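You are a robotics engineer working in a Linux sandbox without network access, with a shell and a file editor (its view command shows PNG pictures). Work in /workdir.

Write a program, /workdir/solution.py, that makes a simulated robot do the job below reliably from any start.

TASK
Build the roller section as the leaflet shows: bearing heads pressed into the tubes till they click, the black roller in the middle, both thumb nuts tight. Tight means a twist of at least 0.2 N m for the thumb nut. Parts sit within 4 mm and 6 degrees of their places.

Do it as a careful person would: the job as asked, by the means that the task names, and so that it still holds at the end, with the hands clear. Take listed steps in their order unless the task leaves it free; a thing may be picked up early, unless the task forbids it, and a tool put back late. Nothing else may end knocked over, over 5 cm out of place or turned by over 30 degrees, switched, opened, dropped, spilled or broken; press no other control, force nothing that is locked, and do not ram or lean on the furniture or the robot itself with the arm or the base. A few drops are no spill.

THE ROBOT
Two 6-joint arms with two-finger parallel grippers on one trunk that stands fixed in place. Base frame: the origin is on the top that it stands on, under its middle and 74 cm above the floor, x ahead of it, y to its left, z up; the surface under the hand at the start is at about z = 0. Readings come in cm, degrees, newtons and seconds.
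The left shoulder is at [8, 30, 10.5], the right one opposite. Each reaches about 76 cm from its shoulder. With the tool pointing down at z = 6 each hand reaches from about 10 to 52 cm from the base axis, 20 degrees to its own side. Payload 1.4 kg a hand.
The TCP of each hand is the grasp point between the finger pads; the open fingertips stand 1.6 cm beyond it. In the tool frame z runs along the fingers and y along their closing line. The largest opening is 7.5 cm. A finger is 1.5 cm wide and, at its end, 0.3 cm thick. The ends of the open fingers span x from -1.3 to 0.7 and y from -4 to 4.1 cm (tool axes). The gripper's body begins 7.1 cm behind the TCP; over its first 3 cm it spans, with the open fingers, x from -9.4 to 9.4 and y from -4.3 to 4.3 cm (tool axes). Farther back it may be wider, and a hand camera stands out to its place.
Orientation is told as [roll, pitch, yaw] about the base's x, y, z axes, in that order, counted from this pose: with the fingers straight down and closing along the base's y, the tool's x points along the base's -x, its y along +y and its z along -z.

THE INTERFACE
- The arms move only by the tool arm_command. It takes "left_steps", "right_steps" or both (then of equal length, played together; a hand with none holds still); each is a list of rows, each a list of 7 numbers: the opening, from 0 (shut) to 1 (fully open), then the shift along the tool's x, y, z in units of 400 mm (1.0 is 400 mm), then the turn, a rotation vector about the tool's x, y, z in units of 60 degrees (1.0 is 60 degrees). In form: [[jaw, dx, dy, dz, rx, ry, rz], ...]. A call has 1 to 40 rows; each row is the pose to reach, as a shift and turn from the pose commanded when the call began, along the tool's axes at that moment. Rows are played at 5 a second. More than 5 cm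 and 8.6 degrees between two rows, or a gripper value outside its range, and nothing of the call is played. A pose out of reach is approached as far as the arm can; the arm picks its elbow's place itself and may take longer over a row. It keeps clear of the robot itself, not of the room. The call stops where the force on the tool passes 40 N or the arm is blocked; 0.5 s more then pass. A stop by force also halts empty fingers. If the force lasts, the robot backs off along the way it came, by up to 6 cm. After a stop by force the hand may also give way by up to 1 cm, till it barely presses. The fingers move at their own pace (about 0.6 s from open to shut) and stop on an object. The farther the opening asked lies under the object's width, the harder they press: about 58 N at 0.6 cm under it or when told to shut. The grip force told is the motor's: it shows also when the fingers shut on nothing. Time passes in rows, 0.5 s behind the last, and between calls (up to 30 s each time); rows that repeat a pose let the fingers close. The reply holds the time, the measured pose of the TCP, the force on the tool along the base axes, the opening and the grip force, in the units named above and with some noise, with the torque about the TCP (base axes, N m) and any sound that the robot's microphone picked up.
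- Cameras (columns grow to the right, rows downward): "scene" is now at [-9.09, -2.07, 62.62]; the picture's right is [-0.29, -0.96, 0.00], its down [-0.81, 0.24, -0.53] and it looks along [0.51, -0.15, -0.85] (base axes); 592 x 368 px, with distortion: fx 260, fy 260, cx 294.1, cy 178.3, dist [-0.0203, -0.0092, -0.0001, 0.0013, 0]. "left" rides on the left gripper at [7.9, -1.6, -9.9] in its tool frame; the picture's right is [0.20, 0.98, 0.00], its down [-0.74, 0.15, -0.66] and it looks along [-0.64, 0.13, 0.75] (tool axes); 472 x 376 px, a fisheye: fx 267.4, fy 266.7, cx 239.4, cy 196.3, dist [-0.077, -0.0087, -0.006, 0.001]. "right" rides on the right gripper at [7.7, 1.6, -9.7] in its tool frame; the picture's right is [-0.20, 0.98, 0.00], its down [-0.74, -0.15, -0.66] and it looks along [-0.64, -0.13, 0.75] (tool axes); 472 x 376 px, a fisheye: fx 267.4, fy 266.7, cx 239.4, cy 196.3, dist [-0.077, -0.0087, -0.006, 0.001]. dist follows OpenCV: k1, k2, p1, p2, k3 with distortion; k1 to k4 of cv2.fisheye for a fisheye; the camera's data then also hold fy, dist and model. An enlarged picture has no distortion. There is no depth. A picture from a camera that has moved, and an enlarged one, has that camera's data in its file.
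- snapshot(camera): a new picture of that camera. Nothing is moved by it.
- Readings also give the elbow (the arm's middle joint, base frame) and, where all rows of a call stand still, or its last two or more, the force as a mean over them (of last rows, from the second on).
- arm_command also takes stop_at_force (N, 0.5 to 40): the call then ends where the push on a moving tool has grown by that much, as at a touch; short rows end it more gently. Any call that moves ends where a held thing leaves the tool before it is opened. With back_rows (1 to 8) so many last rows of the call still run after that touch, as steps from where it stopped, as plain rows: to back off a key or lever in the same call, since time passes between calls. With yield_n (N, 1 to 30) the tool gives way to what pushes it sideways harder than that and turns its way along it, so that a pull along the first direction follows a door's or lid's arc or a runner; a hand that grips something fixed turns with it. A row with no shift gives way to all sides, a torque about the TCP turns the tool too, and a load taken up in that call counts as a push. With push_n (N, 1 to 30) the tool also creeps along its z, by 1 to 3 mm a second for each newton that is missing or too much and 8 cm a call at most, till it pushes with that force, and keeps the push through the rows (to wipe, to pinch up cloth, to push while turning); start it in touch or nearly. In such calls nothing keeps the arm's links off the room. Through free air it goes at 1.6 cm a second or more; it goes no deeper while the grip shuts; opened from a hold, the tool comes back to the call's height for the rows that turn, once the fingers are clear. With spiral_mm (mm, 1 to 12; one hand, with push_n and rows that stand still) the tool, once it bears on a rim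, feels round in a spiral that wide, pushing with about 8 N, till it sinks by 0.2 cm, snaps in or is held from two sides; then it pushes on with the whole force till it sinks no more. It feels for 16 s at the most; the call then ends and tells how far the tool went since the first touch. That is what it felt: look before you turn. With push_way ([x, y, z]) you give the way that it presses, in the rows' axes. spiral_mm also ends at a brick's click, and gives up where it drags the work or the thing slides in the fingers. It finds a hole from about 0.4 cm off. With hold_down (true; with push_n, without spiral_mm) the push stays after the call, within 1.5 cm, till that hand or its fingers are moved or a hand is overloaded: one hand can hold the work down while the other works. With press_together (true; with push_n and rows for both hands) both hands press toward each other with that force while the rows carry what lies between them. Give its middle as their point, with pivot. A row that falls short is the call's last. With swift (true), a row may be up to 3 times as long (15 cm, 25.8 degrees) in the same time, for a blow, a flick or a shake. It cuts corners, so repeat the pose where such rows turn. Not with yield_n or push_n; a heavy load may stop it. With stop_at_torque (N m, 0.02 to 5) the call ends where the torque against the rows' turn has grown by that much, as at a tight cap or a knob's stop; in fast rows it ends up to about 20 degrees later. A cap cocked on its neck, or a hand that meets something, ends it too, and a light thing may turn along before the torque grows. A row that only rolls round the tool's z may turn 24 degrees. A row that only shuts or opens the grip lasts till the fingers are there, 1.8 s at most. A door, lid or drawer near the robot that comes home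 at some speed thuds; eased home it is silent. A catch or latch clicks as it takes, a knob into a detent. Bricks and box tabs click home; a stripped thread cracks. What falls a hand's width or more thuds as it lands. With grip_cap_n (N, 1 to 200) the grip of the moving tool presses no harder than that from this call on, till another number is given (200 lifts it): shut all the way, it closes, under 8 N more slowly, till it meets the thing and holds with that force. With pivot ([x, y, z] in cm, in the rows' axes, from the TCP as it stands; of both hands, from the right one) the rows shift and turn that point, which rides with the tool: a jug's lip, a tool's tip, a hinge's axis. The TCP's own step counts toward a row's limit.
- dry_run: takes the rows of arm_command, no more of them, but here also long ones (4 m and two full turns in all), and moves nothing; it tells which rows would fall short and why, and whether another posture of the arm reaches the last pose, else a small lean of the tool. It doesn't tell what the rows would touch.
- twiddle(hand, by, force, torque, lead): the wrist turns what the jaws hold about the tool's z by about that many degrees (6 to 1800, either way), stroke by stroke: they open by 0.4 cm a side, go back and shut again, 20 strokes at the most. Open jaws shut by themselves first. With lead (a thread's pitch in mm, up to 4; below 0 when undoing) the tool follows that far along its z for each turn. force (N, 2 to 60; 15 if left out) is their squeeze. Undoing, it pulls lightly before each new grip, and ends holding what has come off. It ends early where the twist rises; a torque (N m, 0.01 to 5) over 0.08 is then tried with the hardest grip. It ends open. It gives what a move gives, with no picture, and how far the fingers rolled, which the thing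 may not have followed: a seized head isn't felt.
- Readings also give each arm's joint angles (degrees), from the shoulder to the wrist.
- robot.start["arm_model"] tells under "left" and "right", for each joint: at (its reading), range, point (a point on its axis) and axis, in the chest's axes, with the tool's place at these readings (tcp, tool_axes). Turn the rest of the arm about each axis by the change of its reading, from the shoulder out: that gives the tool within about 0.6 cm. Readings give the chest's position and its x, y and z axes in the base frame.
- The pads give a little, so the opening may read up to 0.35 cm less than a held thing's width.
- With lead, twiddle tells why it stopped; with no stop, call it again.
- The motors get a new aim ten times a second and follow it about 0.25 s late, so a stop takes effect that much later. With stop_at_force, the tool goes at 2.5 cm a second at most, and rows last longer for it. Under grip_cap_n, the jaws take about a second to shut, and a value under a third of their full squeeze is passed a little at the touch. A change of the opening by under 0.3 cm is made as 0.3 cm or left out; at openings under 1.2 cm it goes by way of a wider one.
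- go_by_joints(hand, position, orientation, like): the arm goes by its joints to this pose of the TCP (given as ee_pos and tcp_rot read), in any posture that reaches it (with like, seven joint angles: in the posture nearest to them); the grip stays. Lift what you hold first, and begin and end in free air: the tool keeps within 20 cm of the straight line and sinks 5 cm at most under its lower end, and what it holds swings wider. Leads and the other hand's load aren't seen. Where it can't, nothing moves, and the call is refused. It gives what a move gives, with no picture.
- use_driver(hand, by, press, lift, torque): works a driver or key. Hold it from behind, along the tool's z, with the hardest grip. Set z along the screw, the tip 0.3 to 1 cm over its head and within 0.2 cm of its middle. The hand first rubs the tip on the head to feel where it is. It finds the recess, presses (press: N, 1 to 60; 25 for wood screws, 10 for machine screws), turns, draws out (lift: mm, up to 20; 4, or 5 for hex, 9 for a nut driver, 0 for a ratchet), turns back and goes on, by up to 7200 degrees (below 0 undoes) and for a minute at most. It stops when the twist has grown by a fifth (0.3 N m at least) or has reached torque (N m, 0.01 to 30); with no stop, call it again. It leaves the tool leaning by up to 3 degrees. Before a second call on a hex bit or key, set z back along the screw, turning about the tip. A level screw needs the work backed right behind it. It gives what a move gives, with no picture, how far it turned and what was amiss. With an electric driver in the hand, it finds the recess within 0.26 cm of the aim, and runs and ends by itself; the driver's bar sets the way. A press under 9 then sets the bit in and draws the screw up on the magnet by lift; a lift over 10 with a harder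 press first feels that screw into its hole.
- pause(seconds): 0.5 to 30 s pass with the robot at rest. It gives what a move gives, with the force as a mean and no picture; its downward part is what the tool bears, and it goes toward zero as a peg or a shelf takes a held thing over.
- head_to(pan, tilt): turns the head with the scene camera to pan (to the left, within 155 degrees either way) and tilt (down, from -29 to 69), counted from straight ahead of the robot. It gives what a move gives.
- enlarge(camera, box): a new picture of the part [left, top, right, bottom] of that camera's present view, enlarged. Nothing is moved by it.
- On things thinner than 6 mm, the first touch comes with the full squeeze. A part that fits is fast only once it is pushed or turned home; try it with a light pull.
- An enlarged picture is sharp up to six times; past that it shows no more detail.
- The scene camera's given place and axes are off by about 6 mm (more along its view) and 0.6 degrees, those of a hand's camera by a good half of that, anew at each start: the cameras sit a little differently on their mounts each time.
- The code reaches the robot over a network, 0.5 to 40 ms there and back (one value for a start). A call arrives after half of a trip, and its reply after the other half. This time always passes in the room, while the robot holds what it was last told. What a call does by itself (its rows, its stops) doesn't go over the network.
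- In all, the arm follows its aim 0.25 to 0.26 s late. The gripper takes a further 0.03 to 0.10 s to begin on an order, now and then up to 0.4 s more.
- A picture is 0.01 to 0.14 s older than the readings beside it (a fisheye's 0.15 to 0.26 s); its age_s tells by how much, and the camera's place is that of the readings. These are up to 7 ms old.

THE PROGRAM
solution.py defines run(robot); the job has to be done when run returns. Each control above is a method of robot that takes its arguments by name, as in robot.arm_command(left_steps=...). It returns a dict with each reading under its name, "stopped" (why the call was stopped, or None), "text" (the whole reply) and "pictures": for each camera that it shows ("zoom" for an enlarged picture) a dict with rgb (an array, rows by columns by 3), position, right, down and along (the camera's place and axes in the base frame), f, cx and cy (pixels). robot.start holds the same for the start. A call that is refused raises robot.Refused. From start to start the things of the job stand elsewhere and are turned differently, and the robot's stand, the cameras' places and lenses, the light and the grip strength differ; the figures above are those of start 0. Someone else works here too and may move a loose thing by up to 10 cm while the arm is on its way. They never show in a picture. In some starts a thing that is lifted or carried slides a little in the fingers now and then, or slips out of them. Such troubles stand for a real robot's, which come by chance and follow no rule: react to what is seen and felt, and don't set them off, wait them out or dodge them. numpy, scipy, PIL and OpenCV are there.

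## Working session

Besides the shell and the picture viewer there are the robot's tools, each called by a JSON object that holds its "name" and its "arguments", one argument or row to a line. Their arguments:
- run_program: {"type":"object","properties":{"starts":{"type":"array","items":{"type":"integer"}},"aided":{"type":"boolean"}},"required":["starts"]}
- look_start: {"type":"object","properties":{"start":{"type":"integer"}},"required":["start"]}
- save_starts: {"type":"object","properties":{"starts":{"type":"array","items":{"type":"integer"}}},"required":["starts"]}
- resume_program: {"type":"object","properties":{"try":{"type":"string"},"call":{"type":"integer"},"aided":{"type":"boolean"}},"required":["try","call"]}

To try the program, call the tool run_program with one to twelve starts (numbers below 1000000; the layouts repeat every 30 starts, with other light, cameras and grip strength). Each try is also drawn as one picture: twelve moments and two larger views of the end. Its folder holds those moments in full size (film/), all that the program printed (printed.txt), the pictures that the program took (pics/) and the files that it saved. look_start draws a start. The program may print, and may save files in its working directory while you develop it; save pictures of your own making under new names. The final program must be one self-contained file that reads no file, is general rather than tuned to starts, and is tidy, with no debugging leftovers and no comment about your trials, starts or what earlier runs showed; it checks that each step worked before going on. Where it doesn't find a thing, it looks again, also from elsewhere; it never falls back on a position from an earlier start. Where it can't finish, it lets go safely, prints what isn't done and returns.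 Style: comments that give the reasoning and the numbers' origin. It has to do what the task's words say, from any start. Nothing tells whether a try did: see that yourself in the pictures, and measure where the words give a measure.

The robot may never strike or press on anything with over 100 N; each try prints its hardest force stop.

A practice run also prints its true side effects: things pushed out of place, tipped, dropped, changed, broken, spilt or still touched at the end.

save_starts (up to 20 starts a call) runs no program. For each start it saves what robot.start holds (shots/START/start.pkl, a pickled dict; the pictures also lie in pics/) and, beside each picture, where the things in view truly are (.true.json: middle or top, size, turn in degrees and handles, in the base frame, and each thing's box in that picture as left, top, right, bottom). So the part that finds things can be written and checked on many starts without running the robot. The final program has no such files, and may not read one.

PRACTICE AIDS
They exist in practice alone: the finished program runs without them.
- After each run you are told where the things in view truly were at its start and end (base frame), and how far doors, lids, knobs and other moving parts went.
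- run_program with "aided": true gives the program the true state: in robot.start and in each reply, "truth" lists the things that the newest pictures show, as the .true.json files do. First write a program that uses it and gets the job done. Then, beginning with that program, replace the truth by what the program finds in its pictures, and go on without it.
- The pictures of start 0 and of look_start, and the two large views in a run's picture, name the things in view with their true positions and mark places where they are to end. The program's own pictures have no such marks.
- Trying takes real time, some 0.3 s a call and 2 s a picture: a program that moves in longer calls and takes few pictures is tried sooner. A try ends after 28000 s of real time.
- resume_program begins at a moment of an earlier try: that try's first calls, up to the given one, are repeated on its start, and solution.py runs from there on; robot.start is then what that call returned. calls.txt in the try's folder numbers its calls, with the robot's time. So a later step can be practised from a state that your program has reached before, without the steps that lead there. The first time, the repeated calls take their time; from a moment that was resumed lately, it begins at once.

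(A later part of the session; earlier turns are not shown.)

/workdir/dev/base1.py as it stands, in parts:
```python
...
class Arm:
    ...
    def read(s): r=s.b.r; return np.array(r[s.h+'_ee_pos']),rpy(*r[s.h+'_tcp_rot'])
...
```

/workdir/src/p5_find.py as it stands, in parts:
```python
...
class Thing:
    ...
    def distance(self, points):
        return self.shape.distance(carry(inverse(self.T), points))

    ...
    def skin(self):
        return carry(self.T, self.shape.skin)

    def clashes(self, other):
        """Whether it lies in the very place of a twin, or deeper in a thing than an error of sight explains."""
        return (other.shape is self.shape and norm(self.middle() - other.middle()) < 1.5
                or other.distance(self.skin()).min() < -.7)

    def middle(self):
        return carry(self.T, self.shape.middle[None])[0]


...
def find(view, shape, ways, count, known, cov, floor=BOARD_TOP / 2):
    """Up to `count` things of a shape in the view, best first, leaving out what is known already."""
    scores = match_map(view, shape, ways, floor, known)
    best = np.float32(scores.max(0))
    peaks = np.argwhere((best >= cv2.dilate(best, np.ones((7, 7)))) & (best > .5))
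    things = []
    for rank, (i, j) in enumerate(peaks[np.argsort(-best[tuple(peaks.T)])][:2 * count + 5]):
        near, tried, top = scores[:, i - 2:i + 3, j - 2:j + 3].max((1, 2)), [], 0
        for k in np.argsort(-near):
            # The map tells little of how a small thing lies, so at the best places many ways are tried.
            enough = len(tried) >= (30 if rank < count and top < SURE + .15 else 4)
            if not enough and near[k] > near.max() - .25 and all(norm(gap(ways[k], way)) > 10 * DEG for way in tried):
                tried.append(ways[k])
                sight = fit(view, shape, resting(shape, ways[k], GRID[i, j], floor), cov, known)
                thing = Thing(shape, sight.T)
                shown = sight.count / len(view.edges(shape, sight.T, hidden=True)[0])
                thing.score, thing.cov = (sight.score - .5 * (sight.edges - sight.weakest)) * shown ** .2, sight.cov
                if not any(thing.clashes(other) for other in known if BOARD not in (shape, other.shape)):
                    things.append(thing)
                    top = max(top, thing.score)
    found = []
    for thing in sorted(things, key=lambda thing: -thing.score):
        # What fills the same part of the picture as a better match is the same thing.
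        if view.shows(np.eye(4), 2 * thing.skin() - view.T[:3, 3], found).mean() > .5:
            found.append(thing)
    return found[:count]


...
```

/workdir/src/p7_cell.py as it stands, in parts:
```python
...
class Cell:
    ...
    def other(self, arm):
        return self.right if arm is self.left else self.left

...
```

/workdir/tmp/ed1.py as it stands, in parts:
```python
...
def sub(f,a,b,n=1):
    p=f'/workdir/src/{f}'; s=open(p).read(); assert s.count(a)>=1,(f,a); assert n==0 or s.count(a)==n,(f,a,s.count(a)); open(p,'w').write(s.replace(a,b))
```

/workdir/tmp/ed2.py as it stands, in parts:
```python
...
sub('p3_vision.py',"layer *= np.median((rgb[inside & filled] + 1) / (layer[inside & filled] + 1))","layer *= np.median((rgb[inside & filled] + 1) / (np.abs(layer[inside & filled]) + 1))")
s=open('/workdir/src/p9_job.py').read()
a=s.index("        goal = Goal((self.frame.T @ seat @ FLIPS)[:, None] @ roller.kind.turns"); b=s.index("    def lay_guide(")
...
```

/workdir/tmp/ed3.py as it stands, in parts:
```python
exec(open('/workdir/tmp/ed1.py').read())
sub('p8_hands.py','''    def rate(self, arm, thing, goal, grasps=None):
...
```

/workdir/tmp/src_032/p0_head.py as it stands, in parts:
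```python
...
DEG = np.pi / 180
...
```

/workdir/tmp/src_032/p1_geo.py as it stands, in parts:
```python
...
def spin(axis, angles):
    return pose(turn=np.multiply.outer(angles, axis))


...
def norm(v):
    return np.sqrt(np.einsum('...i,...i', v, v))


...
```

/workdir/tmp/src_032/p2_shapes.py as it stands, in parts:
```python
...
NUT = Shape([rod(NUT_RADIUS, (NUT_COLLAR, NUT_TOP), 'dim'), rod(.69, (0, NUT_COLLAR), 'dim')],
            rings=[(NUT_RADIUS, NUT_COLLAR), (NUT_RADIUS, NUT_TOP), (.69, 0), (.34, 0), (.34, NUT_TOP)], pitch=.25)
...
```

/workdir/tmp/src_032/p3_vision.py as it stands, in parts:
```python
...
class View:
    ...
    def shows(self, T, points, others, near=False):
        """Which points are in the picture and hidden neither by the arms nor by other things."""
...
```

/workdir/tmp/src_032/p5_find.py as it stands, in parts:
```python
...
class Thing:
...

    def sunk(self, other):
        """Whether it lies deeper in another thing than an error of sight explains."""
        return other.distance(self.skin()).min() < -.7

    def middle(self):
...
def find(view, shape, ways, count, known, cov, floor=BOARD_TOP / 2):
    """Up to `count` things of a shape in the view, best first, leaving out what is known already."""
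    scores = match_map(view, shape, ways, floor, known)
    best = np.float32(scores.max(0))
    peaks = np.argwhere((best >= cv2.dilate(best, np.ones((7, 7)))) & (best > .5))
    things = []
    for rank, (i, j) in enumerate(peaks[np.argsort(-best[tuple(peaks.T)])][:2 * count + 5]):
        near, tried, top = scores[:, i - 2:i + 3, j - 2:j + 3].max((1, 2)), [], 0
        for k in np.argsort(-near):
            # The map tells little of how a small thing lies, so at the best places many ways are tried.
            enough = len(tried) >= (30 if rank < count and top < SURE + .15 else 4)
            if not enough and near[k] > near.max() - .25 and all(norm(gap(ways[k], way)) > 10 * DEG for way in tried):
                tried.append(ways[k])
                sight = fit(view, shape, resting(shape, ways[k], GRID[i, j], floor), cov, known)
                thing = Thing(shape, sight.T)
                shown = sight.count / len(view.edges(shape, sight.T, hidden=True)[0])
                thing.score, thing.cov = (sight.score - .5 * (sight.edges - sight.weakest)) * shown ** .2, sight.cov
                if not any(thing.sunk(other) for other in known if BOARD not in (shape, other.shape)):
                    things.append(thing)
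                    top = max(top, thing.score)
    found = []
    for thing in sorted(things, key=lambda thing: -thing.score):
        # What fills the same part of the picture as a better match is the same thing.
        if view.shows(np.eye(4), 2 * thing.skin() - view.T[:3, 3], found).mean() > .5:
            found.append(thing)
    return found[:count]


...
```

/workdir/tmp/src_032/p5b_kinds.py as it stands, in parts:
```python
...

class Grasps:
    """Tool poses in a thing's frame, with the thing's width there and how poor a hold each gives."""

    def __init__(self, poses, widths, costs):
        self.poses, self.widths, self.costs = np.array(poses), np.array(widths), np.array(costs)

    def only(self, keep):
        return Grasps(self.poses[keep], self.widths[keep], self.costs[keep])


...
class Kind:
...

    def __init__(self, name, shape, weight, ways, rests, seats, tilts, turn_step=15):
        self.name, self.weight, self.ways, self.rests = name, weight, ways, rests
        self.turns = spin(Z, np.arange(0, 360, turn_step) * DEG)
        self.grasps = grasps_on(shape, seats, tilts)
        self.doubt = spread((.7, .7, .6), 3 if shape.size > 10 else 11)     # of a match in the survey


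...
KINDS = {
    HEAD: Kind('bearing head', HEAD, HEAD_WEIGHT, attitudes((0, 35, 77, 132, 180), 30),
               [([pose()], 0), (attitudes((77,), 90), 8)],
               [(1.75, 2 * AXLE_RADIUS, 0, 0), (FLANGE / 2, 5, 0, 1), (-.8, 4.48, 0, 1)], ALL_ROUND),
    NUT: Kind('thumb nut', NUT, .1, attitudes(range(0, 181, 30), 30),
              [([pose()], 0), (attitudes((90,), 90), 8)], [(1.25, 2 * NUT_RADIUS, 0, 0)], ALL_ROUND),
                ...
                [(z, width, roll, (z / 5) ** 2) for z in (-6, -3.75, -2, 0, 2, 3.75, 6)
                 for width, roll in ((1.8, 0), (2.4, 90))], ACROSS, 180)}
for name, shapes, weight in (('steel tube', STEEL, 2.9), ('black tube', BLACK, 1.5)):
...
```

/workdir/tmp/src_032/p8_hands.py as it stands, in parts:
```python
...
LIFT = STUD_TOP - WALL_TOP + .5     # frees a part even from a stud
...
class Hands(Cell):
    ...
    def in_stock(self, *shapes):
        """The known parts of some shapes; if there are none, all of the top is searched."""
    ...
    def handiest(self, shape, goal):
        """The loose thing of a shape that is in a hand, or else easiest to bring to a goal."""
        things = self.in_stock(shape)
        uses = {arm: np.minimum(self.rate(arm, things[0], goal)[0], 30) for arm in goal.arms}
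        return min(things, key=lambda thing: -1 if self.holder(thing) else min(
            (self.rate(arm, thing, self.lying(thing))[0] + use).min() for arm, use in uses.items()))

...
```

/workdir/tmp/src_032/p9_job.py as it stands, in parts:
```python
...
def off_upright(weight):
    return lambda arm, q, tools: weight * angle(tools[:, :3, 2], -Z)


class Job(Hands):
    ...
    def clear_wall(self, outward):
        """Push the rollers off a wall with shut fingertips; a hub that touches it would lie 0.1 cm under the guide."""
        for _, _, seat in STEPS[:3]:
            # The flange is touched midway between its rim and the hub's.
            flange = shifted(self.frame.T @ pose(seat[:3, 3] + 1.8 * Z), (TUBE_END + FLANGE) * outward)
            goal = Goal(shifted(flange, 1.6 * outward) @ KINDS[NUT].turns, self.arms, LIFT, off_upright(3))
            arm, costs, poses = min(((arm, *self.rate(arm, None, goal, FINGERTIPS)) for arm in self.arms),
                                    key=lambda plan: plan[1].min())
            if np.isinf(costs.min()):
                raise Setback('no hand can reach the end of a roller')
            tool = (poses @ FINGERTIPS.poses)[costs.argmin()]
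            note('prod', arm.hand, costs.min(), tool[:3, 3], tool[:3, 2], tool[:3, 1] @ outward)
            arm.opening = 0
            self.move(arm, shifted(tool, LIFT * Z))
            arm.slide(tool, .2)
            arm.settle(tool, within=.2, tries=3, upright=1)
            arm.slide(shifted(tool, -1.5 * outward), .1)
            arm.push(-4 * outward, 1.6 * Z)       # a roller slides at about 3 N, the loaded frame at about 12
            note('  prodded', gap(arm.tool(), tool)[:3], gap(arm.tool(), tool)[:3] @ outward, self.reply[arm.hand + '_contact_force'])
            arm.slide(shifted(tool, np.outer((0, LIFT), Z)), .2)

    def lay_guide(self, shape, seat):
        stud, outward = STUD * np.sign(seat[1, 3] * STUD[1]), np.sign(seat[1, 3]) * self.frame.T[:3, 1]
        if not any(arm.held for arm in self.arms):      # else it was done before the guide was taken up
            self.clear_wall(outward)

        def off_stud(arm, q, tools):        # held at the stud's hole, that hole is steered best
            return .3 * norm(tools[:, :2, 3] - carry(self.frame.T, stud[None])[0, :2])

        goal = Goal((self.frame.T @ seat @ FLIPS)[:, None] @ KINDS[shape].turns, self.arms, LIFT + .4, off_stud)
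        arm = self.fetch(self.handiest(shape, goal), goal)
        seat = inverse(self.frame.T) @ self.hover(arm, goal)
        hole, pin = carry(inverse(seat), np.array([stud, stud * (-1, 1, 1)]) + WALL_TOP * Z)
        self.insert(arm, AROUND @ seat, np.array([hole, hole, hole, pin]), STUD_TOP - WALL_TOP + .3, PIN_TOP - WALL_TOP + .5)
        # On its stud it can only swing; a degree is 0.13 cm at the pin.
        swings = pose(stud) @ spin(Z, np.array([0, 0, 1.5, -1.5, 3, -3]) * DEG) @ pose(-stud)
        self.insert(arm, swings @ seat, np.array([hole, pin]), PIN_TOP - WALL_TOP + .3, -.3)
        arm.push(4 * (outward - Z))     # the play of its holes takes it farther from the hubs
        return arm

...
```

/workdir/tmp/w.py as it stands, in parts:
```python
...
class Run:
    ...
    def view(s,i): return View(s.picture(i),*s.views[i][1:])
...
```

View /workdir/tmp/m.png

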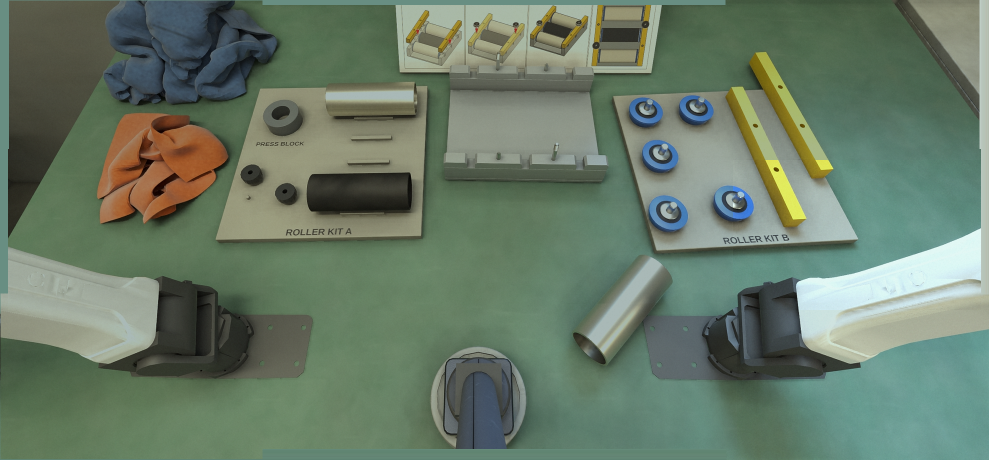

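```bash
cd /workdir && export OMP_NUM_THREADS=1 && python - <<'E'
exec(open('/workdir/tmp/ed1.py').read())
sub('p5_find.py','''    def clashes(self, other):
        """Whether it lies in the very place of a twin, or deeper in a thing than an error of sight explains."""
        return (other.shape is self.shape and norm(self.middle() - other.middle()) < 1.5
                or other.distance(self.skin()).min() < -.7)
''','''    def sunk(self, other):
        """Whether it lies deeper in another thing than an error of sight explains."""
        return other.distance(self.skin()).min() < -.7
''')
sub('p5_find.py','thing.clashes(other)','thing.sunk(other)')
sub('p5_find.py','''    found = []
    for thing in sorted(things, key=lambda thing: -thing.score):
        # What fills the same part of the picture as a better match is the same thing.
        if view.shows(np.eye(4), 2 * thing.skin() - view.T[:3, 3], found).mean() > .5:
''','''    found, twins = [], [other for other in known if other.shape is shape]
    for thing in sorted(things, key=lambda thing: -thing.score):
        # What fills the same part of the picture as a known twin or a better match is the same thing.
        if view.shows(np.eye(4), 2 * thing.skin() - view.T[:3, 3], twins + found).mean() > .5:
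''')
E
sed -n 1,128p src/p2_shapes.py; cat tmp/f3.py
```

```text
# ---------------------------------------------------------------- shapes

def box(xs, ys, zs, tint=None):
    low, high = np.array([xs, ys, zs], float).T
    return (low + high) / 2, (high - low) / 2, False, tint


def rod(radius, zs, tint=None, at=(0, 0)):
    return np.r_[at, np.mean(zs)], np.array([radius, radius, (zs[1] - zs[0]) / 2]), True, tint


def circle(count):
    turns = (np.arange(count) + .5) * 2 * np.pi / count
    return np.c_[np.cos(turns), np.sin(turns), np.zeros(count)]


def between(a, b, pitch):
    """Points about `pitch` apart on a line, leaving out its ends."""
    a, b = np.asarray(a, float), np.asarray(b, float)
    count = max(1, int(round(norm(b - a) / pitch)))
    return a + np.outer((np.arange(count) + .5) / count, b - a)


def box_lines(centre, half):
    return [(centre + half * (a * p + b * q - r), centre + half * (a * p + b * q + r))
            for p, q, r in ((X, Y, Z), (Y, Z, X), (Z, X, Y)) for a in (-1, 1) for b in (-1, 1)]


class Shape:
    """Boxes and upright rods, with the edges that show in a picture: lines, rings and the rods' outlines.

    A ring is (radius, z) about the shape's z axis. Edges are sampled `pitch` apart.
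    """

    def __init__(self, solids, rings=(), lines=(), pitch=.5):
        self.solids, self.rings, self.lines, self.pitch = list(solids), list(rings), list(lines), pitch
        self.centres, self.halves, self.round = (np.array([s[i] for s in solids]) for i in range(3))
        points, ways = [np.zeros((0, 3))], [np.zeros((0, 3))]
        for radius, z in rings:
            out = circle(int(2 * np.pi * radius / pitch) + 4)
            points.append(radius * out + z * Z)
            ways.append(np.cross(Z, out))
        for a, b in lines:
            points.append(between(a, b, pitch))
            ways.append(np.tile(unit(np.subtract(b, a)), (len(points[-1]), 1)))
        self.points, self.ways = np.vstack(points), np.vstack(ways)
        patches = [self._surface(*solid[:3]) for solid in solids]
        self.skin = np.vstack(patches)
        self.tints = np.repeat([solid[3] for solid in solids], [len(p) for p in patches])
        self.low, self.high = (self.centres - self.halves).min(0), (self.centres + self.halves).max(0)
        self.middle, self.size = (self.low + self.high) / 2, norm(self.high - self.low)
        self.ends = np.array([self.low, self.high]) * Z

    def _surface(self, centre, half, is_round):
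        pitch = 2 * self.pitch
        if is_round:
            out = half[0] * circle(int(2 * np.pi * half[0] / pitch) + 3)
            rims = [out + z for z in between(-half * Z, half * Z, pitch)]
            return centre + np.vstack(rims + [.85 * out + side * half * Z for side in (-1, 1)])
        faces = [side * half * r + a + between(-half * q, half * q, pitch)
                 for p, q, r in ((X, Y, Z), (Y, Z, X), (Z, X, Y)) for side in (-1, 1)
                 for a in between(-half * p, half * p, pitch)]
        return centre + np.vstack(faces)

    def distance(self, points):
        """Signed distance of points, given in the shape's frame."""
        best = np.inf
        for centre, half, is_round, _ in self.solids:
            d = np.abs(points - centre)
            if is_round:
                d = np.stack([np.hypot(d[..., 0], d[..., 1]), d[..., 2]], -1) - half[1:]
            else:
                d = d - half
            best = np.minimum(best, norm(np.maximum(d, 0)) + np.minimum(d.max(-1), 0))
        return best

    def hides(self, eye, points, shrink=.02):
        """Whether the shape stands between the eye and each point."""
        start, half = eye - self.centres, np.maximum(self.halves - shrink, .01)
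        way = (points - eye)[:, None] + 1e-9
        ends = (np.stack([-half, half])[:, None] - start) / way
        enter, leave = ends.min(0).max(-1), ends.max(0).min(-1)
        a, b = (way[..., :2] ** 2).sum(-1), (way[..., :2] * start[:, :2]).sum(-1)
        root = np.sqrt(np.maximum(b * b - a * ((start[:, :2] ** 2).sum(-1) - half[:, 0] ** 2), 0))
        enter = np.where(self.round, np.maximum(enter, (-b - root) / a), enter)
        leave = np.where(self.round, np.minimum(leave, (-b + root) / a), leave)
        return (np.maximum(enter, 0) < np.minimum(leave, 1)).any(1)

    def outline(self, eye):
        """Points and directions of the edges that the shape itself does not hide from the eye."""
        points, ways = [self.points], [self.ways]
        for centre, half in zip(self.centres[self.round], self.halves[self.round]):
            toward = (eye - centre) * (X + Y)
            if norm(toward) > 1.5 * half[0]:
                near = half[0] / norm(toward)
                for side in (-1, 1):
                    foot = centre + half[0] * (near * unit(toward)
                                               + side * np.sqrt(1 - near ** 2) * np.cross(Z, unit(toward)))
                    points.append(between(foot - half * Z, foot + half * Z, self.pitch))
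                    ways.append(np.tile(Z, (len(points[-1]), 1)))
        points, ways = np.vstack(points), np.vstack(ways)
        keep = ~self.hides(eye, points) & (np.abs(np.sum(ways * unit(points - eye), 1)) < .95)
        return points[keep], ways[keep]


class Assembly:
    """Shapes at fixed poses, which serve together as one shape."""

    def __init__(self, parts):
        self.parts = [(shape, T, inverse(T)) for shape, T in parts]
        self.points = np.vstack([carry(T, shape.points) for shape, T, _ in self.parts])
        self.skin = np.vstack([carry(T, shape.skin) for shape, T, _ in self.parts])
        self.tints = np.concatenate([shape.tints for shape, *_ in self.parts])
        self.low, self.high = (f(np.vstack([self.points, self.skin]), 0) for f in (np.min, np.max))
        self.middle, self.size = (self.low + self.high) / 2, norm(self.high - self.low)

    def distance(self, points):
        return np.min([shape.distance(carry(back, points)) for shape, _, back in self.parts], 0)

    def hides(self, eye, points, shrink=.02):
        return np.any([shape.hides(carry(back, eye[None])[0], carry(back, points), shrink)
                       for shape, _, back in self.parts], 0)

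    def outline(self, eye):
        edges = [(T, *shape.outline(carry(back, eye[None])[0])) for shape, T, back in self.parts]
        points = np.vstack([carry(T, points) for T, points, _ in edges])
        keep = ~self.hides(eye, points)
        return points[keep], np.vstack([ways @ T[:3, :3].T for T, _, ways in edges])[keep]
exec(open('/workdir/tmp/w.py').read())
ims=[]; TR=[]
def true_error(thing,T=None):
    m=thing.middle(); n={'steel tube':'steel','black tube':'rubber'}.get(thing.name,thing.name)
    c=[t for t in TR if n in t['name'] and 'centre' in t]
    if not c: return ''
    t=min(c,key=lambda t:norm(np.array(t['centre'])-m)); return f"{(m-t['centre']).round(1)} t{t['tilt']}/{angle(thing.T[:3,2],Z)/DEG:.0f}"
_n=note
def note(*a): pass
for name in sys.argv[2:]:
    name=SURVEYS[int(name)] if name.isdigit() else name; (s,v),=surveys([name]); R=Run(name); c=R.cell(); c.survey=lambda:v; t=time.time(); TR=truth(s%30)
    c.take_stock(); e={id(t):true_error(t) for t in c.things}
    print('==',s,f'{time.time()-t:.0f}s missing',[KINDS[k].name if k in KINDS else 'board' if k is BOARD else 'block' for k in c.missing],'leaflet',c.leaflet.shape is LEAFLET,'cradles',[len(b.cradles) for b in c.all_of(BOARD)],'frame',round(c.frame.score,2),e[id(c.frame)],'boards',[(round(t.score,2),t.T[:2,3].round(1).tolist()) for t in c.all_of(BOARD,BLOCK)])
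    print('   ','; '.join(f"{t.name.split()[-1]} {t.score:.2f} {e[id(t)] if norm(np.array(e[id(t)].split(']')[0][1:].split(),float))>1.0 or 't0/' not in e[id(t)] and 't90/' not in e[id(t)] else ''}" for t in c.things if t.kind and (t.score<1.5 or norm(np.array(e[id(t)].split(']')[0][1:].split(),float))>1.0)),flush=True)
    im=drawballs(v,np.vstack([k.balls for k in c.clutter]))
    for th in c.things+[c.leaflet]:
        for p in v.project(th.T,th.shape.skin if th is c.leaflet else v.edges(th.shape,th.T)[0]): cv2.circle(im,(int(p[0]),int(p[1])),2,(255,0,255),-1)
    for p in v.project(pose(),c.bare[c.bare[:,3]>4,:3]): cv2.circle(im,(int(p[0]),int(p[1])),3,(255,255,255),-1)
    ims.append(cv2.resize(im,None,fx=.42,fy=.42,interpolation=cv2.INTER_AREA))
sheet(ims,cols=1,out=f'/workdir/tmp/m{sys.argv[1]}.png')
```

```bash
cd /workdir && export OMP_NUM_THREADS=1 && python - <<'E'
exec(open('/workdir/tmp/ed1.py').read())
sub('p5b_kinds.py','''class Grasps:''','''ANY_TURN = spin(Z, np.arange(0, 360, 15) * DEG)


class Grasps:''')
sub('p5b_kinds.py','''tilts, turn_step=15):
        self.name, self.weight, self.ways, self.rests = name, weight, ways, rests
        self.turns = spin(Z, np.arange(0, 360, turn_step) * DEG)
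''','''tilts, turns=ANY_TURN):
        self.name, self.weight, self.ways, self.rests, self.turns = name, weight, ways, rests, turns
''')
sub('p5b_kinds.py','''ACROSS, 180)}''','''ACROSS, spin(Z, np.array([0, np.pi])))}''')
sub('p9_job.py','''@ KINDS[NUT].turns, self.arms, LIFT, off_upright(3))''','''@ ANY_TURN, self.arms, LIFT, off_upright(3))''')
sub('p9_job.py','''        if not any(arm.held for arm in self.arms):      # else it was done before the guide was taken up
''','''        self.in_stock(shape)
        if not any(arm.held for arm in self.arms):      # else it was done before the guide was taken up
''')
E
(python tmp/fake.py 1 3 6 > tmp/fa.txt 2>&1 &  python tmp/fake.py 11 14 19 > tmp/fb.txt 2>&1; wait); cut -c1-100 tmp/fa.txt tmp/fb.txt; python tmp/f3.py 1 032_start43 032_start49 | cut -c1-330;  ./mk.sh dev/x0.py
```

```text
1 ok sim 964 cpu 52 mem 159 | ^Rh1 ^Lt6 vLt4 vRh2 | vLt29 ^Lt6 vLt11 ^Rh1 ^Lt3 vLt1 vRh3 vLt8 ^Rt1 v
3 ok sim 873 cpu 45 mem 159 | ^Rh1 ^Lt1 vLt2 vRh2 | vLt2 ^Rh1 ^Lt2 vLt0 vRh3 vLt2 ^Lt2 vLt1 | | ^Rh1
6 ok sim 879 cpu 42 mem 159 | ^Rh1 ^Lt2 vLt2 vRh2 | vLt3 ^Rh1 ^Lt2 vLt1 vRh3 vLt3 ^Lt2 vLt1 | | ^Rh1
11 ok sim 889 cpu 44 mem 128 | ^Rh1 ^Lt2 vLt2 vRh2 | vLt4 ^Rh1 ^Lt3 vLt0 vRh3 vLt3 ^Lt2 vLt1 | | ^Rh
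14 ok sim 898 cpu 52 mem 263 | ^Rh1 ^Lt4 vLt2 vRh2 | vLt8 ^Rh1 ^Lt3 vLt2 vRh3 vLt4 ^Rt1 vRt1 | | ^Rh
19 ok sim 920 cpu 46 mem 263 | ^Rh1 ^Lt3 vLt2 vRh2 | vLt6 ^Rh1 ^Lt3 vLt1 vRh3 vLt4 ^Rt2 vRt1 | | ^Rh
== 43 25s missing [] leaflet True cradles [0, 3] frame 1.14 [-0.8 -0.5  0.1] t0/0 boards [(np.float64(1.11), [36.8, 28.8]), (np.float64(1.12), [30.2, -36.4]), (np.float64(1.12), [31.3, 20.9])]
    tube 1.30 ; tube 1.23 ; tube 1.20 ; guide 1.28 [-1.  -0.6  0. ] t0/90; guide 1.26 [-1.  -0.5  0.1] t0/90; head 1.19 [-0.9 -0.5  0. ] t0/0; head 1.18 [-1.  -0.5  0. ] t0/0; head 1.17 [-0.9 -0.6  0. ] t0/1; head 1.14 [-0.9 -0.6 -0. ] t0/1; head 1.13 [-0.9 -0.6  0. ] t0/1; head 1.11 [-0.9 -0.5  0. ] t0/1; nut 1.23 ; nut 1.23 
== 49 25s missing [] leaflet True cradles [3, 0] frame 1.15 [ 0.3 -0.1  0.1] t0/0 boards [(np.float64(1.09), [44.1, 23.1]), (np.float64(1.25), [38.2, 15.3]), (np.float64(1.23), [37.6, -40.6])]
    tube 1.27 ; tube 1.20 ; tube 1.19 ; guide 1.31 ; guide 1.27 ; head 1.17 ; head 1.16 ; head 1.15 ; head 1.15 ; head 1.14 ; head 1.12 ; nut 1.21 ; nut 1.09 [ 0.6 -0.   0.1] t48/50
2412 solution.py
```

{"name": "run_program", "arguments": {
  "starts": [60,61,63,64,66,70,71,74,76,78],
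  "aided": true
}}

```text
start 60: the program ran to its end; ended at 1953 s after 1094 calls; force stops 0; side effects: none; picture: runs/034_start60/film.png
truly, at the start (base frame, cm): roller frame middle [39.2, -6.9, 4.4], turned -92.0 degrees; steel roller tube middle [45.9, 14.6, 3.7], turned 2.0 degrees; rubber roller tube middle [29.9, 14.0, 3.7], turned 2.0 degrees; steel roller tube middle [37.9, 14.3, 3.7], turned 2.0 degrees; side guide middle [29.4, -40.9, 2.4], turned 98.0 degrees; side guide middle [37.9, -50.7, 2.1], turned 113.0 degrees; bearing head middle [48.0, -22.8, 3.1], turned -136.0 degrees; bearing head middle [48.1, -34.1, 3.1], turned -168.0 degrees; bearing head middle [39.2, -24.6, 3.1], turned -107.0 degrees; bearing head middle [38.0, -33.5, 3.1], turned 90.0 degrees; bearing head middle [30.0, -25.7, 3.1], turned 90.0 degrees; bearing head middle [30.0, -33.5, 3.1], turned 90.0 degrees; thumb nut middle [28.9, 34.0, 1.2], turned -170.0 degrees; thumb nut middle [30.1, 24.5, 2.1], turned 92.0 degrees; bearing board middle [37.5, -35.5, 0.6], turned -90.0 degrees; tube board middle [37.3, 19.8, 1.8], turned -88.0 degrees
truly, at the end (base frame, cm): roller frame middle [39.2, -6.9, 4.4], turned -92.0 degrees; steel roller tube middle [31.7, -6.7, 4.1], turned -2.0 degrees; rubber roller tube middle [39.2, -7.0, 4.1], turned -2.0 degrees; steel roller tube middle [46.7, -7.3, 4.1], turned 178.0 degrees; side guide middle [39.5, 1.4, 6.2], turned 88.0 degrees; side guide middle [38.9, -15.2, 6.2], turned 88.0 degrees; bearing head middle [46.4, -14.3, 4.1], turned 178.0 degrees; bearing head middle [38.9, -14.0, 4.1], turned 178.0 degrees; bearing head middle [47.0, -0.2, 4.1], turned -2.0 degrees; bearing head middle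 [31.9, 0.4, 4.1], turned -2.0 degrees; bearing head middle [31.4, -13.7, 4.1], turned 178.0 degrees; bearing head middle [39.5, 0.1, 4.1], turned -2.0 degrees; thumb nut middle [42.6, -15.2, 8.3], turned 36.0 degrees; thumb nut middle [35.8, 1.4, 8.3], turned -11.0 degrees
The roller section is built.

start 61: the program ran to its end; ended at 2223 s after 1284 calls; force stops 0; side effects: none; picture: runs/034_start61/film.png
truly, at the start (base frame, cm): roller frame middle [31.8, -12.8, 4.4], turned -102.0 degrees; steel roller tube middle [42.2, 8.7, 3.7], turned 2.0 degrees; rubber roller tube middle [26.2, 8.2, 3.7], turned 2.0 degrees; steel roller tube middle [34.2, 8.5, 3.7], turned 2.0 degrees; side guide middle [33.0, -45.7, 2.4], turned -90.0 degrees; side guide middle [27.0, -53.8, 2.4], turned 113.0 degrees; bearing head middle [41.0, -30.7, 3.1], turned 90.0 degrees; bearing head middle [41.0, -38.5, 3.1], turned 90.0 degrees; bearing head middle [34.2, -28.9, 3.1], turned 103.0 degrees; bearing head middle [33.0, -38.5, 3.1], turned 90.0 degrees; bearing head middle [20.5, -30.0, 3.1], turned -155.0 degrees; bearing head middle [21.9, -38.2, 3.1], turned 63.0 degrees; thumb nut middle [37.4, 27.5, 2.1], turned 97.0 degrees; thumb nut middle [28.4, 18.0, 2.1], turned -161.0 degrees; bearing board middle [32.5, -40.5, 0.6], turned -90.0 degrees; orange wiper middle [30.2, 40.7, 1.9], its own corners [[20.3, 38.6, 2.6], [21.5, 46.3, 0.1], [40.1, 50.6, 0.1], [27.3, 36.2, 1.0]], 28% lying open
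truly, at the end (base frame, cm): roller frame middle [31.7, -12.8, 4.4], turned -102.0 degrees; steel roller tube middle [24.4, -11.3, 4.1], turned -12.0 degrees; rubber roller tube middle [31.7, -12.9, 4.1], turned 168.0 degrees; steel roller tube middle [39.0, -14.4, 4.1], turned -10.0 degrees; side guide middle [30.0, -20.9, 6.2], turned -102.0 degrees; side guide middle [33.4, -4.7, 6.2], turned 78.0 degrees; bearing head middle [37.5, -21.3, 4.1], turned 168.0 degrees; bearing head middle [40.5, -7.6, 4.1], turned -12.0 degrees; bearing head middle [33.1, -6.0, 4.1], turned -12.0 degrees; bearing head middle [30.2, -19.7, 4.1], turned 168.0 degrees; bearing head middle [23.0, -18.2, 4.1], turned -12.0 degrees; bearing head middle [25.8, -4.4, 4.1], turned -12.0 degrees; thumb nut middle [29.8, -4.0, 8.3], turned -153.0 degrees; thumb nut middle [33.7, -21.6, 8.3], turned 102.0 degrees; orange wiper middle [30.2, 40.7, 1.9], its own corners [[20.3, 38.6, 2.6], [21.5, 46.3, 0.1], [40.1, 50.6, 0.1], [27.3, 36.3, 1.0]], 28% lying open
the black roller: the left arm stopped: stopped in row 9 (left hand): the held thing left the tool; the commanded pose is now the measured one
the black roller: the right arm stopped: stopped in row 10 (right hand): the held thing left the tool; the commanded pose is now the measured one
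the first guide: the side guide does not go into its place
The roller section is built.

start 63: the program ran to its end; ended at 1885 s after 1065 calls; force stops 0; side effects: none; picture: runs/034_start63/film.png
truly, at the start (base frame, cm): roller frame middle [34.3, -4.5, 4.4], turned -86.0 degrees; steel roller tube middle [42.0, 19.8, 3.7], turned 0.0 degrees; rubber roller tube middle [26.0, 19.7, 3.7], turned 0.0 degrees; steel roller tube middle [34.0, 19.8, 3.7], turned 0.0 degrees; side guide middle [31.9, -36.3, 2.4], turned -93.0 degrees; side guide middle [37.6, -42.6, 2.4], turned 100.0 degrees; bearing head middle [40.7, -21.7, 3.1], turned 87.0 degrees; bearing head middle [40.3, -29.5, 3.1], turned 87.0 degrees; bearing head middle [29.3, -21.5, 3.1], turned -168.0 degrees; bearing head middle [32.3, -29.1, 3.1], turned 87.0 degrees; bearing head middle [20.0, -21.4, 3.1], turned 93.0 degrees; bearing head middle [24.3, -28.7, 3.1], turned 87.0 degrees; thumb nut middle [33.8, 34.0, 2.1], turned 29.0 degrees; thumb nut middle [28.0, 31.1, 2.1], turned 175.0 degrees; tube board middle [33.6, 25.3, 1.8], turned -90.0 degrees; bearing board middle [31.7, -31.1, 0.6], turned -93.0 degrees
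truly, at the end (base frame, cm): roller frame middle [34.3, -4.5, 4.4], turned -86.0 degrees; steel roller tube middle [26.8, -5.1, 4.1], turned 4.0 degrees; rubber roller tube middle [34.3, -4.6, 4.1], turned -176.0 degrees; steel roller tube middle [41.8, -4.1, 4.1], turned -176.0 degrees; side guide middle [34.8, -12.8, 6.2], turned -86.0 degrees; side guide middle [33.7, 3.7, 6.2], turned 94.0 degrees; bearing head middle [33.8, 2.5, 4.1], turned 4.0 degrees; bearing head middle [41.3, 3.0, 4.1], turned 4.0 degrees; bearing head middle [34.8, -11.6, 4.1], turned -176.0 degrees; bearing head middle [42.3, -11.1, 4.1], turned -176.0 degrees; bearing head middle [26.3, 1.9, 4.1], turned 4.0 degrees; bearing head middle [27.4, -12.1, 4.1], turned -176.0 degrees; thumb nut middle [38.6, -12.4, 8.3], turned -83.0 degrees; thumb nut middle [30.0, 3.4, 8.3], turned 97.0 degrees; orange wiper middle [30.2, 50.7, 1.9], its own corners [[20.3, 48.6, 2.6], [21.5, 56.3, 0.1], [40.1, 60.6, 0.1], [27.3, 46.2, 1.0]], 28% lying open
The roller section is built.

start 64: the program ran to its end; ended at 2117 s after 1283 calls; force stops 0; side effects: none; picture: runs/034_start64/film.png
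truly, at the start (base frame, cm): roller frame middle [37.9, -7.1, 4.4], turned -82.0 degrees; steel roller tube middle [45.6, 16.4, 3.7], turned 1.0 degrees; rubber roller tube middle [29.6, 16.1, 3.7], turned 1.0 degrees; steel roller tube middle [37.6, 16.3, 3.7], turned 1.0 degrees; side guide middle [36.3, -41.2, 2.4], turned -97.0 degrees; side guide middle [29.0, -45.5, 2.4], turned 94.0 degrees; bearing head middle [49.3, -28.4, 3.1], turned -85.0 degrees; bearing head middle [45.0, -35.0, 3.1], turned 83.0 degrees; bearing head middle [38.0, -26.3, 3.1], turned 83.0 degrees; bearing head middle [35.0, -34.8, 3.1], turned 134.0 degrees; bearing head middle [30.0, -25.4, 3.1], turned 83.0 degrees; bearing head middle [25.3, -32.0, 3.1], turned -22.0 degrees; thumb nut middle [25.8, 32.4, 2.1], turned -153.0 degrees; thumb nut middle [30.1, 26.6, 2.1], turned 91.0 degrees; tube board middle [37.2, 21.7, 1.8], turned -89.0 degrees; bearing board middle [36.4, -36.0, 0.6], turned -97.0 degrees
truly, at the end (base frame, cm): roller frame middle [37.9, -7.1, 4.4], turned -82.0 degrees; steel roller tube middle [30.5, -8.2, 4.1], turned 7.0 degrees; rubber roller tube middle [37.9, -7.2, 4.1], turned 8.0 degrees; steel roller tube middle [45.3, -6.2, 4.1], turned -172.0 degrees; side guide middle [36.8, 1.1, 6.2], turned -82.0 degrees; side guide middle [39.0, -15.3, 6.2], turned 98.0 degrees; bearing head middle [46.2, -13.2, 4.1], turned 7.0 degrees; bearing head middle [29.5, -1.2, 4.1], turned 8.0 degrees; bearing head middle [44.4, 0.8, 4.1], turned 7.0 degrees; bearing head middle [36.9, -0.2, 4.1], turned 8.0 degrees; bearing head middle [31.4, -15.1, 4.1], turned 8.0 degrees; thumb nut middle [42.7, -14.7, 8.3], turned 19.0 degrees; thumb nut middle [33.1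, 0.5, 8.3], turned -1.0 degrees
the black roller: the black tube is not where it should be
The roller section is built.

start 66: the program ran to its end; ended at 1052 s after 577 calls; force stops 0; side effects: none; picture: runs/034_start66/film.png
truly, at the start (base frame, cm): roller frame middle [28.5, -6.9, 4.4], turned -81.0 degrees; steel roller tube middle [40.8, 14.0, 3.7], turned 0.0 degrees; rubber roller tube middle [24.8, 14.0, 3.7], turned 0.0 degrees; steel roller tube middle [32.8, 14.0, 3.7], turned 0.0 degrees; side guide middle [33.0, -40.7, 2.4], turned -90.0 degrees; side guide middle [35.4, -52.1, 1.2], turned -90.0 degrees; bearing head middle [44.0, -26.9, 3.1], turned 3.0 degrees; bearing head middle [40.1, -35.2, 3.1], turned -111.0 degrees; bearing head middle [33.0, -25.7, 3.1], turned 90.0 degrees; bearing head middle [33.0, -33.5, 3.1], turned 90.0 degrees; bearing head middle [19.8, -23.2, 3.1], turned 176.0 degrees; bearing head middle [25.0, -33.5, 3.1], turned 90.0 degrees; thumb nut middle [27.9, 32.7, 2.1], turned -146.0 degrees; thumb nut middle [28.4, 26.5, 2.1], turned 66.0 degrees; bearing board middle [32.5, -35.5, 0.6], turned -90.0 degrees; tube board middle [32.5, 19.5, 1.8], turned -90.0 degrees
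truly, at the end (base frame, cm): roller frame middle [28.5, -6.9, 4.4], turned -81.0 degrees; steel roller tube middle [40.8, 14.0, 3.7], turned 0.0 degrees; rubber roller tube middle [24.8, 14.0, 3.7], turned 0.0 degrees; steel roller tube middle [33.1, 14.1, 3.7], turned 0.0 degrees; side guide middle [33.0, -40.7, 2.4], turned -90.0 degrees; side guide middle [35.4, -52.1, 1.2], turned -90.0 degrees; bearing head middle [33.1, 21.1, 3.7], turned -180.0 degrees; bearing head middle [15.8, 4.8, 1.9], turned -22.0 degrees; bearing head middle [33.0, -25.7, 3.1], turned 90.0 degrees; bearing head middle [33.0, -33.5, 3.1], turned 90.0 degrees; bearing head middle [19.8, -23.2, 3.1], turned 176.0 degrees; bearing head middle [25.0, -33.5, 3.1], turned 90.0 degrees; thumb nut middle [27.9, 32.7, 2.1], turned -146.0 degrees; thumb nut middle [28.4, 26.5, 2.1], turned 66.0 degrees; orange wiper middle [30.2, 45.7, 1.9], its own corners [[20.3, 43.6, 2.6], [21.5, 51.3, 0.1], [40.1, 55.6, 0.1], [27.3, 41.2, 1.0]], 28% lying open
the first steel roller: arm_command was refused: row 1 steps farther than a row can; nothing moved
the first steel roller: the steel tube is not where it should be
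the first steel roller: the steel tube is not where it should be
the first steel roller: the steel tube is not where it should be
the first steel roller: the steel tube is not where it should be
the first steel roller: the steel tube is not where it should be
the first steel roller: the steel tube is not where it should be
the first steel roller: the steel tube is not where it should be
the first steel roller: the steel tube is not where it should be
the first steel roller: the steel tube is not where it should be
clearing up: no free way for the left arm
Not done: the first steel roller, the black roller, the second steel roller, the first guide, the second guide, the first thumb nut, the second thumb nut

start 70: the program ran to its end; ended at 2113 s after 1214 calls; force stops 0; side effects: none; picture: runs/034_start70/film.png
truly, at the start (base frame, cm): roller frame middle [35.0, -3.8, 4.4], turned -82.0 degrees; steel roller tube middle [42.2, 20.4, 3.7], turned -1.0 degrees; rubber roller tube middle [26.2, 20.6, 3.7], turned -1.0 degrees; steel roller tube middle [34.2, 20.5, 3.7], turned -1.0 degrees; side guide middle [33.0, -35.7, 2.4], turned -90.0 degrees; side guide middle [27.3, -46.9, 1.2], turned -91.0 degrees; bearing head middle [41.0, -20.7, 3.1], turned 90.0 degrees; bearing head middle [42.2, -29.4, 3.1], turned 171.0 degrees; bearing head middle [33.0, -20.7, 3.1], turned 90.0 degrees; bearing head middle [33.0, -28.5, 3.1], turned 90.0 degrees; bearing head middle [25.0, -20.7, 3.1], turned 90.0 degrees; bearing head middle [21.5, -29.7, 3.1], turned -116.0 degrees; thumb nut middle [21.3, 37.5, 2.1], turned 117.0 degrees; thumb nut middle [32.6, 30.6, 2.1], turned 31.0 degrees; tube board middle [33.9, 26.0, 1.8], turned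 -91.0 degrees; bearing board middle [32.5, -30.5, 0.6], turned -90.0 degrees
truly, at the end (base frame, cm): roller frame middle [35.0, -3.8, 4.4], turned -82.0 degrees; steel roller tube middle [27.5, -4.9, 4.1], turned 8.0 degrees; rubber roller tube middle [35.0, -3.9, 4.1], turned 8.0 degrees; steel roller tube middle [42.4, -2.9, 4.1], turned 8.0 degrees; side guide middle [33.9, 4.4, 6.2], turned -82.0 degrees; side guide middle [36.0, -12.1, 6.2], turned -83.0 degrees; bearing head middle [43.3, -9.9, 4.1], turned -173.0 degrees; bearing head middle [41.5, 4.0, 4.1], turned 8.0 degrees; bearing head middle [35.9, -10.9, 4.1], turned -172.0 degrees; bearing head middle [34.0, 3.1, 4.1], turned 8.0 degrees; bearing head middle [26.6, 2.1, 4.1], turned 8.0 degrees; bearing head middle [28.5, -11.8, 4.1], turned 8.0 degrees; thumb nut middle [30.2, 3.8, 8.3], turned -34.0 degrees; thumb nut middle [39.8, -11.5, 8.3], turned -92.0 degrees; orange wiper middle [30.2, 50.7, 1.9], its own corners [[20.3, 48.6, 2.6], [21.5, 56.3, 0.1], [40.1, 60.6, 0.1], [27.3, 46.2, 1.0]], 28% lying open
the black roller: the left arm stopped: stopped in row 7 (left hand): the held thing left the tool; the commanded pose is now the measured one
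the second guide: the right arm stopped: stopped in row 11 (right hand): the held thing left the tool; the commanded pose is now the measured one
The roller section is built.

start 71: the program ran to its end; ended at 1972 s after 1107 calls; force stops 0; side effects: none; picture: runs/034_start71/film.png
truly, at the start (base frame, cm): roller frame middle [34.4, -5.6, 4.4], turned -88.0 degrees; steel roller tube middle [46.2, 16.0, 3.7], turned 3.0 degrees; rubber roller tube middle [30.2, 15.2, 3.7], turned 3.0 degrees; steel roller tube middle [38.2, 15.6, 3.7], turned 3.0 degrees; side guide middle [35.6, -40.3, 2.4], turned -100.0 degrees; side guide middle [42.4, -48.7, 2.4], turned -121.0 degrees; bearing head middle [47.8, -24.4, 3.1], turned -144.0 degrees; bearing head middle [44.7, -34.6, 3.1], turned 80.0 degrees; bearing head middle [38.2, -25.5, 3.1], turned 80.0 degrees; bearing head middle [36.9, -33.2, 3.1], turned 80.0 degrees; bearing head middle [30.4, -24.1, 3.1], turned 80.0 degrees; bearing head middle [29.0, -31.8, 3.1], turned 80.0 degrees; thumb nut middle [36.3, 32.6, 2.1], turned -11.0 degrees; thumb nut middle [30.4, 25.7, 2.1], turned 93.0 degrees; bearing board middle [36.0, -35.0, 0.6], turned -100.0 degrees; tube board middle [37.6, 21.1, 1.8], turned -87.0 degrees
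truly, at the end (base frame, cm): roller frame middle [34.4, -5.6, 4.4], turned -88.0 degrees; steel roller tube middle [27.0, -6.0, 4.1], turned -178.0 degrees; rubber roller tube middle [34.4, -5.7, 4.1], turned -177.0 degrees; steel roller tube middle [41.9, -5.4, 4.1], turned 2.0 degrees; side guide middle [34.8, -13.9, 6.2], turned -88.0 degrees; side guide middle [34.2, 2.6, 6.2], turned -88.0 degrees; bearing head middle [34.1, 1.4, 4.1], turned 3.0 degrees; bearing head middle [27.2, -13.0, 4.1], turned -178.0 degrees; bearing head middle [34.8, -12.7, 4.1], turned -178.0 degrees; bearing head middle [42.2, -12.4, 4.1], turned -178.0 degrees; bearing head middle [41.7, 1.6, 4.1], turned 2.0 degrees; bearing head middle [26.7, 1.1, 4.1], turned 2.0 degrees; thumb nut middle [38.5, -13.7, 8.3], turned -167.0 degrees; thumb nut middle [30.4, 2.4, 8.3], turned 24.0 degrees; orange wiper middle [35.2, 45.7, 1.9], its own corners [[25.3, 43.6, 2.6], [26.5, 51.3, 0.1], [45.1, 55.6, 0.1], [32.3, 41.2, 1.0]], 28% lying open
The roller section is built.

start 74: the program ran to its end; ended at 2252 s after 1307 calls; force stops 0; side effects: none; picture: runs/034_start74/film.png
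truly, at the start (base frame, cm): roller frame middle [25.7, -12.8, 4.4], turned 174.0 degrees; steel roller tube middle [46.0, 10.2, 3.7], turned 3.0 degrees; rubber roller tube middle [30.1, 9.4, 3.7], turned 3.0 degrees; steel roller tube middle [38.0, 9.8, 3.7], turned 3.0 degrees; side guide middle [38.0, -45.7, 2.4], turned -90.0 degrees; side guide middle [34.7, -55.8, 2.1], turned -68.0 degrees; bearing head middle [48.2, -30.9, 3.1], turned -180.0 degrees; bearing head middle [46.0, -38.5, 3.1], turned 90.0 degrees; bearing head middle [38.0, -30.7, 3.1], turned 90.0 degrees; bearing head middle [38.0, -38.5, 3.1], turned 90.0 degrees; bearing head middle [26.4, -30.0, 3.1], turned 138.0 degrees; bearing head middle [30.0, -38.5, 3.1], turned 90.0 degrees; thumb nut middle [23.0, 22.9, 1.3], turned 101.0 degrees; thumb nut middle [36.5, 21.0, 2.1], turned 7.0 degrees; orange wiper middle [35.2, 40.7, 1.9], its own corners [[25.3, 38.6, 2.6], [26.5, 46.3, 0.1], [45.1, 50.6, 0.1], [32.3, 36.2, 1.0]], 28% lying open; tube board middle [37.4, 15.3, 1.8], turned -87.0 degrees
truly, at the end (base frame, cm): roller frame middle [25.7, -12.7, 4.4], turned 174.0 degrees; steel roller tube middle [26.4, -5.3, 4.1], turned -96.0 degrees; rubber roller tube middle [25.6, -12.7, 4.1], turned 84.0 degrees; steel roller tube middle [24.9, -20.2, 4.1], turned -96.0 degrees; side guide middle [17.5, -11.9, 6.2], turned -6.0 degrees; side guide middle [33.9, -13.6, 6.2], turned -5.0 degrees; bearing head middle [31.9, -20.9, 4.1], turned -96.0 degrees; bearing head middle [18.6, -12.0, 4.1], turned 84.0 degrees; bearing head middle [32.6, -13.4, 4.1], turned -96.0 degrees; bearing head middle [17.9, -19.5, 4.1], turned 84.0 degrees; bearing head middle [19.4, -4.6, 4.1],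 turned 84.0 degrees; bearing head middle [33.4, -6.0, 4.1], turned -96.0 degrees; thumb nut middle [34.2, -9.8, 8.3], turned -89.0 degrees; thumb nut middle [17.2, -15.7, 8.3], turned -111.0 degrees
the black roller: the bearing head does not click home
the second steel roller: the right arm stopped: stopped in row 8 (right hand): the held thing left the tool; the commanded pose is now the measured one
the second guide: the right arm stopped: stopped in row 8 (right hand): the held thing left the tool; the commanded pose is now the measured one
The roller section is built.

start 76: the program ran to its end; ended at 1958 s after 1116 calls; force stops 0; side effects: none; picture: runs/034_start76/film.png
truly, at the start (base frame, cm): roller frame middle [34.0, 2.7, 4.4], turned -99.0 degrees; steel roller tube middle [45.8, 24.0, 3.7], turned 0.0 degrees; rubber roller tube middle [29.8, 24.0, 3.7], turned 0.0 degrees; steel roller tube middle [37.8, 24.0, 3.7], turned 0.0 degrees; side guide middle [38.0, -30.7, 2.4], turned -90.0 degrees; side guide middle [44.4, -37.2, 2.4], turned 75.0 degrees; bearing head middle [46.0, -15.7, 3.1], turned 90.0 degrees; bearing head middle [46.0, -23.5, 3.1], turned 90.0 degrees; bearing head middle [38.0, -15.7, 3.1], turned 90.0 degrees; bearing head middle [38.7, -25.1, 3.1], turned -6.0 degrees; bearing head middle [30.0, -15.7, 3.1], turned 90.0 degrees; bearing head middle [24.8, -22.6, 3.1], turned 19.0 degrees; thumb nut middle [33.6, 44.7, 0.9], turned -77.0 degrees; thumb nut middle [38.5, 36.5, 2.1], turned 87.0 degrees; tube board middle [37.5, 29.5, 1.8], turned -90.0 degrees; bearing board middle [37.5, -25.5, 0.6], turned -90.0 degrees
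truly, at the end (base frame, cm): roller frame middle [34.0, 2.7, 4.4], turned -99.0 degrees; steel roller tube middle [26.5, 3.8, 4.1], turned -9.0 degrees; rubber roller tube middle [34.0, 2.6, 4.1], turned 171.0 degrees; steel roller tube middle [41.4, 1.4, 4.1], turned 171.0 degrees; side guide middle [32.8, -5.5, 6.2], turned -99.0 degrees; side guide middle [35.3, 10.8, 6.2], turned 81.0 degrees; bearing head middle [35.0, 9.6, 4.1], turned -9.0 degrees; bearing head middle [42.4, 8.4, 4.1], turned -9.0 degrees; bearing head middle [32.9, -4.4, 4.1], turned 171.0 degrees; bearing head middle [27.6, 10.7, 4.1], turned 171.0 degrees; bearing head middle [40.3, -5.5, 4.1], turned 171.0 degrees; bearing head middle [25.5, -3.2, 4.1], turned 171.0 degrees; thumb nut middle [31.5, 11.3, 8.3], turned 119.0 degrees; thumb nut middle [36.4, -6.0, 8.3], turned -35.0 degrees; orange wiper middle [35.2, 55.7, 1.9], its own corners [[25.3, 53.6, 2.6], [26.5, 61.3, 0.1], [45.1, 65.6, 0.1], [32.4, 51.3, 1.1]], 28% lying open
the second guide: the right arm stopped: stopped in row 5 (right hand): the held thing left the tool; the commanded pose is now the measured one
The roller section is built.

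start 78: the program ran to its end; ended at 1883 s after 1095 calls; force stops 0; side effects: none; picture: runs/034_start78/film.png
truly, at the start (base frame, cm): roller frame middle [25.9, 1.4, 4.4], turned 91.0 degrees; steel roller tube middle [45.8, 24.0, 3.7], turned 0.0 degrees; rubber roller tube middle [29.8, 24.0, 3.7], turned 0.0 degrees; steel roller tube middle [37.8, 24.0, 3.7], turned 0.0 degrees; side guide middle [41.1, -31.3, 2.4], turned -88.0 degrees; side guide middle [38.0, -36.2, 2.4], turned -90.0 degrees; bearing head middle [46.0, -15.7, 3.1], turned 90.0 degrees; bearing head middle [46.0, -23.5, 3.1], turned 90.0 degrees; bearing head middle [38.0, -15.7, 3.1], turned 90.0 degrees; bearing head middle [38.0, -23.5, 3.1], turned 90.0 degrees; bearing head middle [23.3, -14.3, 2.7], turned 13.0 degrees; bearing head middle [30.0, -23.5, 3.1], turned 90.0 degrees; thumb nut middle [23.4, 41.2, 1.1], turned 175.0 degrees; thumb nut middle [30.5, 34.5, 2.1], turned 90.0 degrees; tube board middle [37.5, 29.5, 1.8], turned -90.0 degrees; bearing board middle [37.5, -25.5, 0.6], turned -90.0 degrees
truly, at the end (base frame, cm): roller frame middle [25.9, 1.4, 4.4], turned 91.0 degrees; steel roller tube middle [18.4, 1.2, 4.1], turned 1.0 degrees; rubber roller tube middle [25.8, 1.4, 4.1], turned -179.0 degrees; steel roller tube middle [33.3, 1.5, 4.1], turned -179.0 degrees; side guide middle [25.7, 9.7, 6.2], turned -88.0 degrees; side guide middle [26.0, -6.9, 6.2], turned -89.0 degrees; bearing head middle [33.2, 8.5, 4.1], turned 1.0 degrees; bearing head middle [25.7, 8.4, 4.1], turned 1.0 degrees; bearing head middle [26.0, -5.7, 4.1], turned 180.0 degrees; bearing head middle [33.5, -5.5, 4.1], turned 2.0 degrees; bearing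 head middle [18.5, -5.8, 4.1], turned 1.0 degrees; bearing head middle [18.2, 8.2, 4.1], turned 1.0 degrees; thumb nut middle [21.9, 9.5, 8.3], turned 74.0 degrees; thumb nut middle [29.8, -6.7, 8.3], turned -17.0 degrees; orange wiper middle [35.2, 55.7, 1.9], its own corners [[25.3, 53.6, 2.6], [26.5, 61.3, 0.1], [45.1, 65.6, 0.1], [32.3, 51.2, 1.0]], 28% lying open
the first steel roller: the left arm stopped: stopped in row 17 (left hand): the arm was blocked; the commanded pose is now the measured one
The roller section is built.
```

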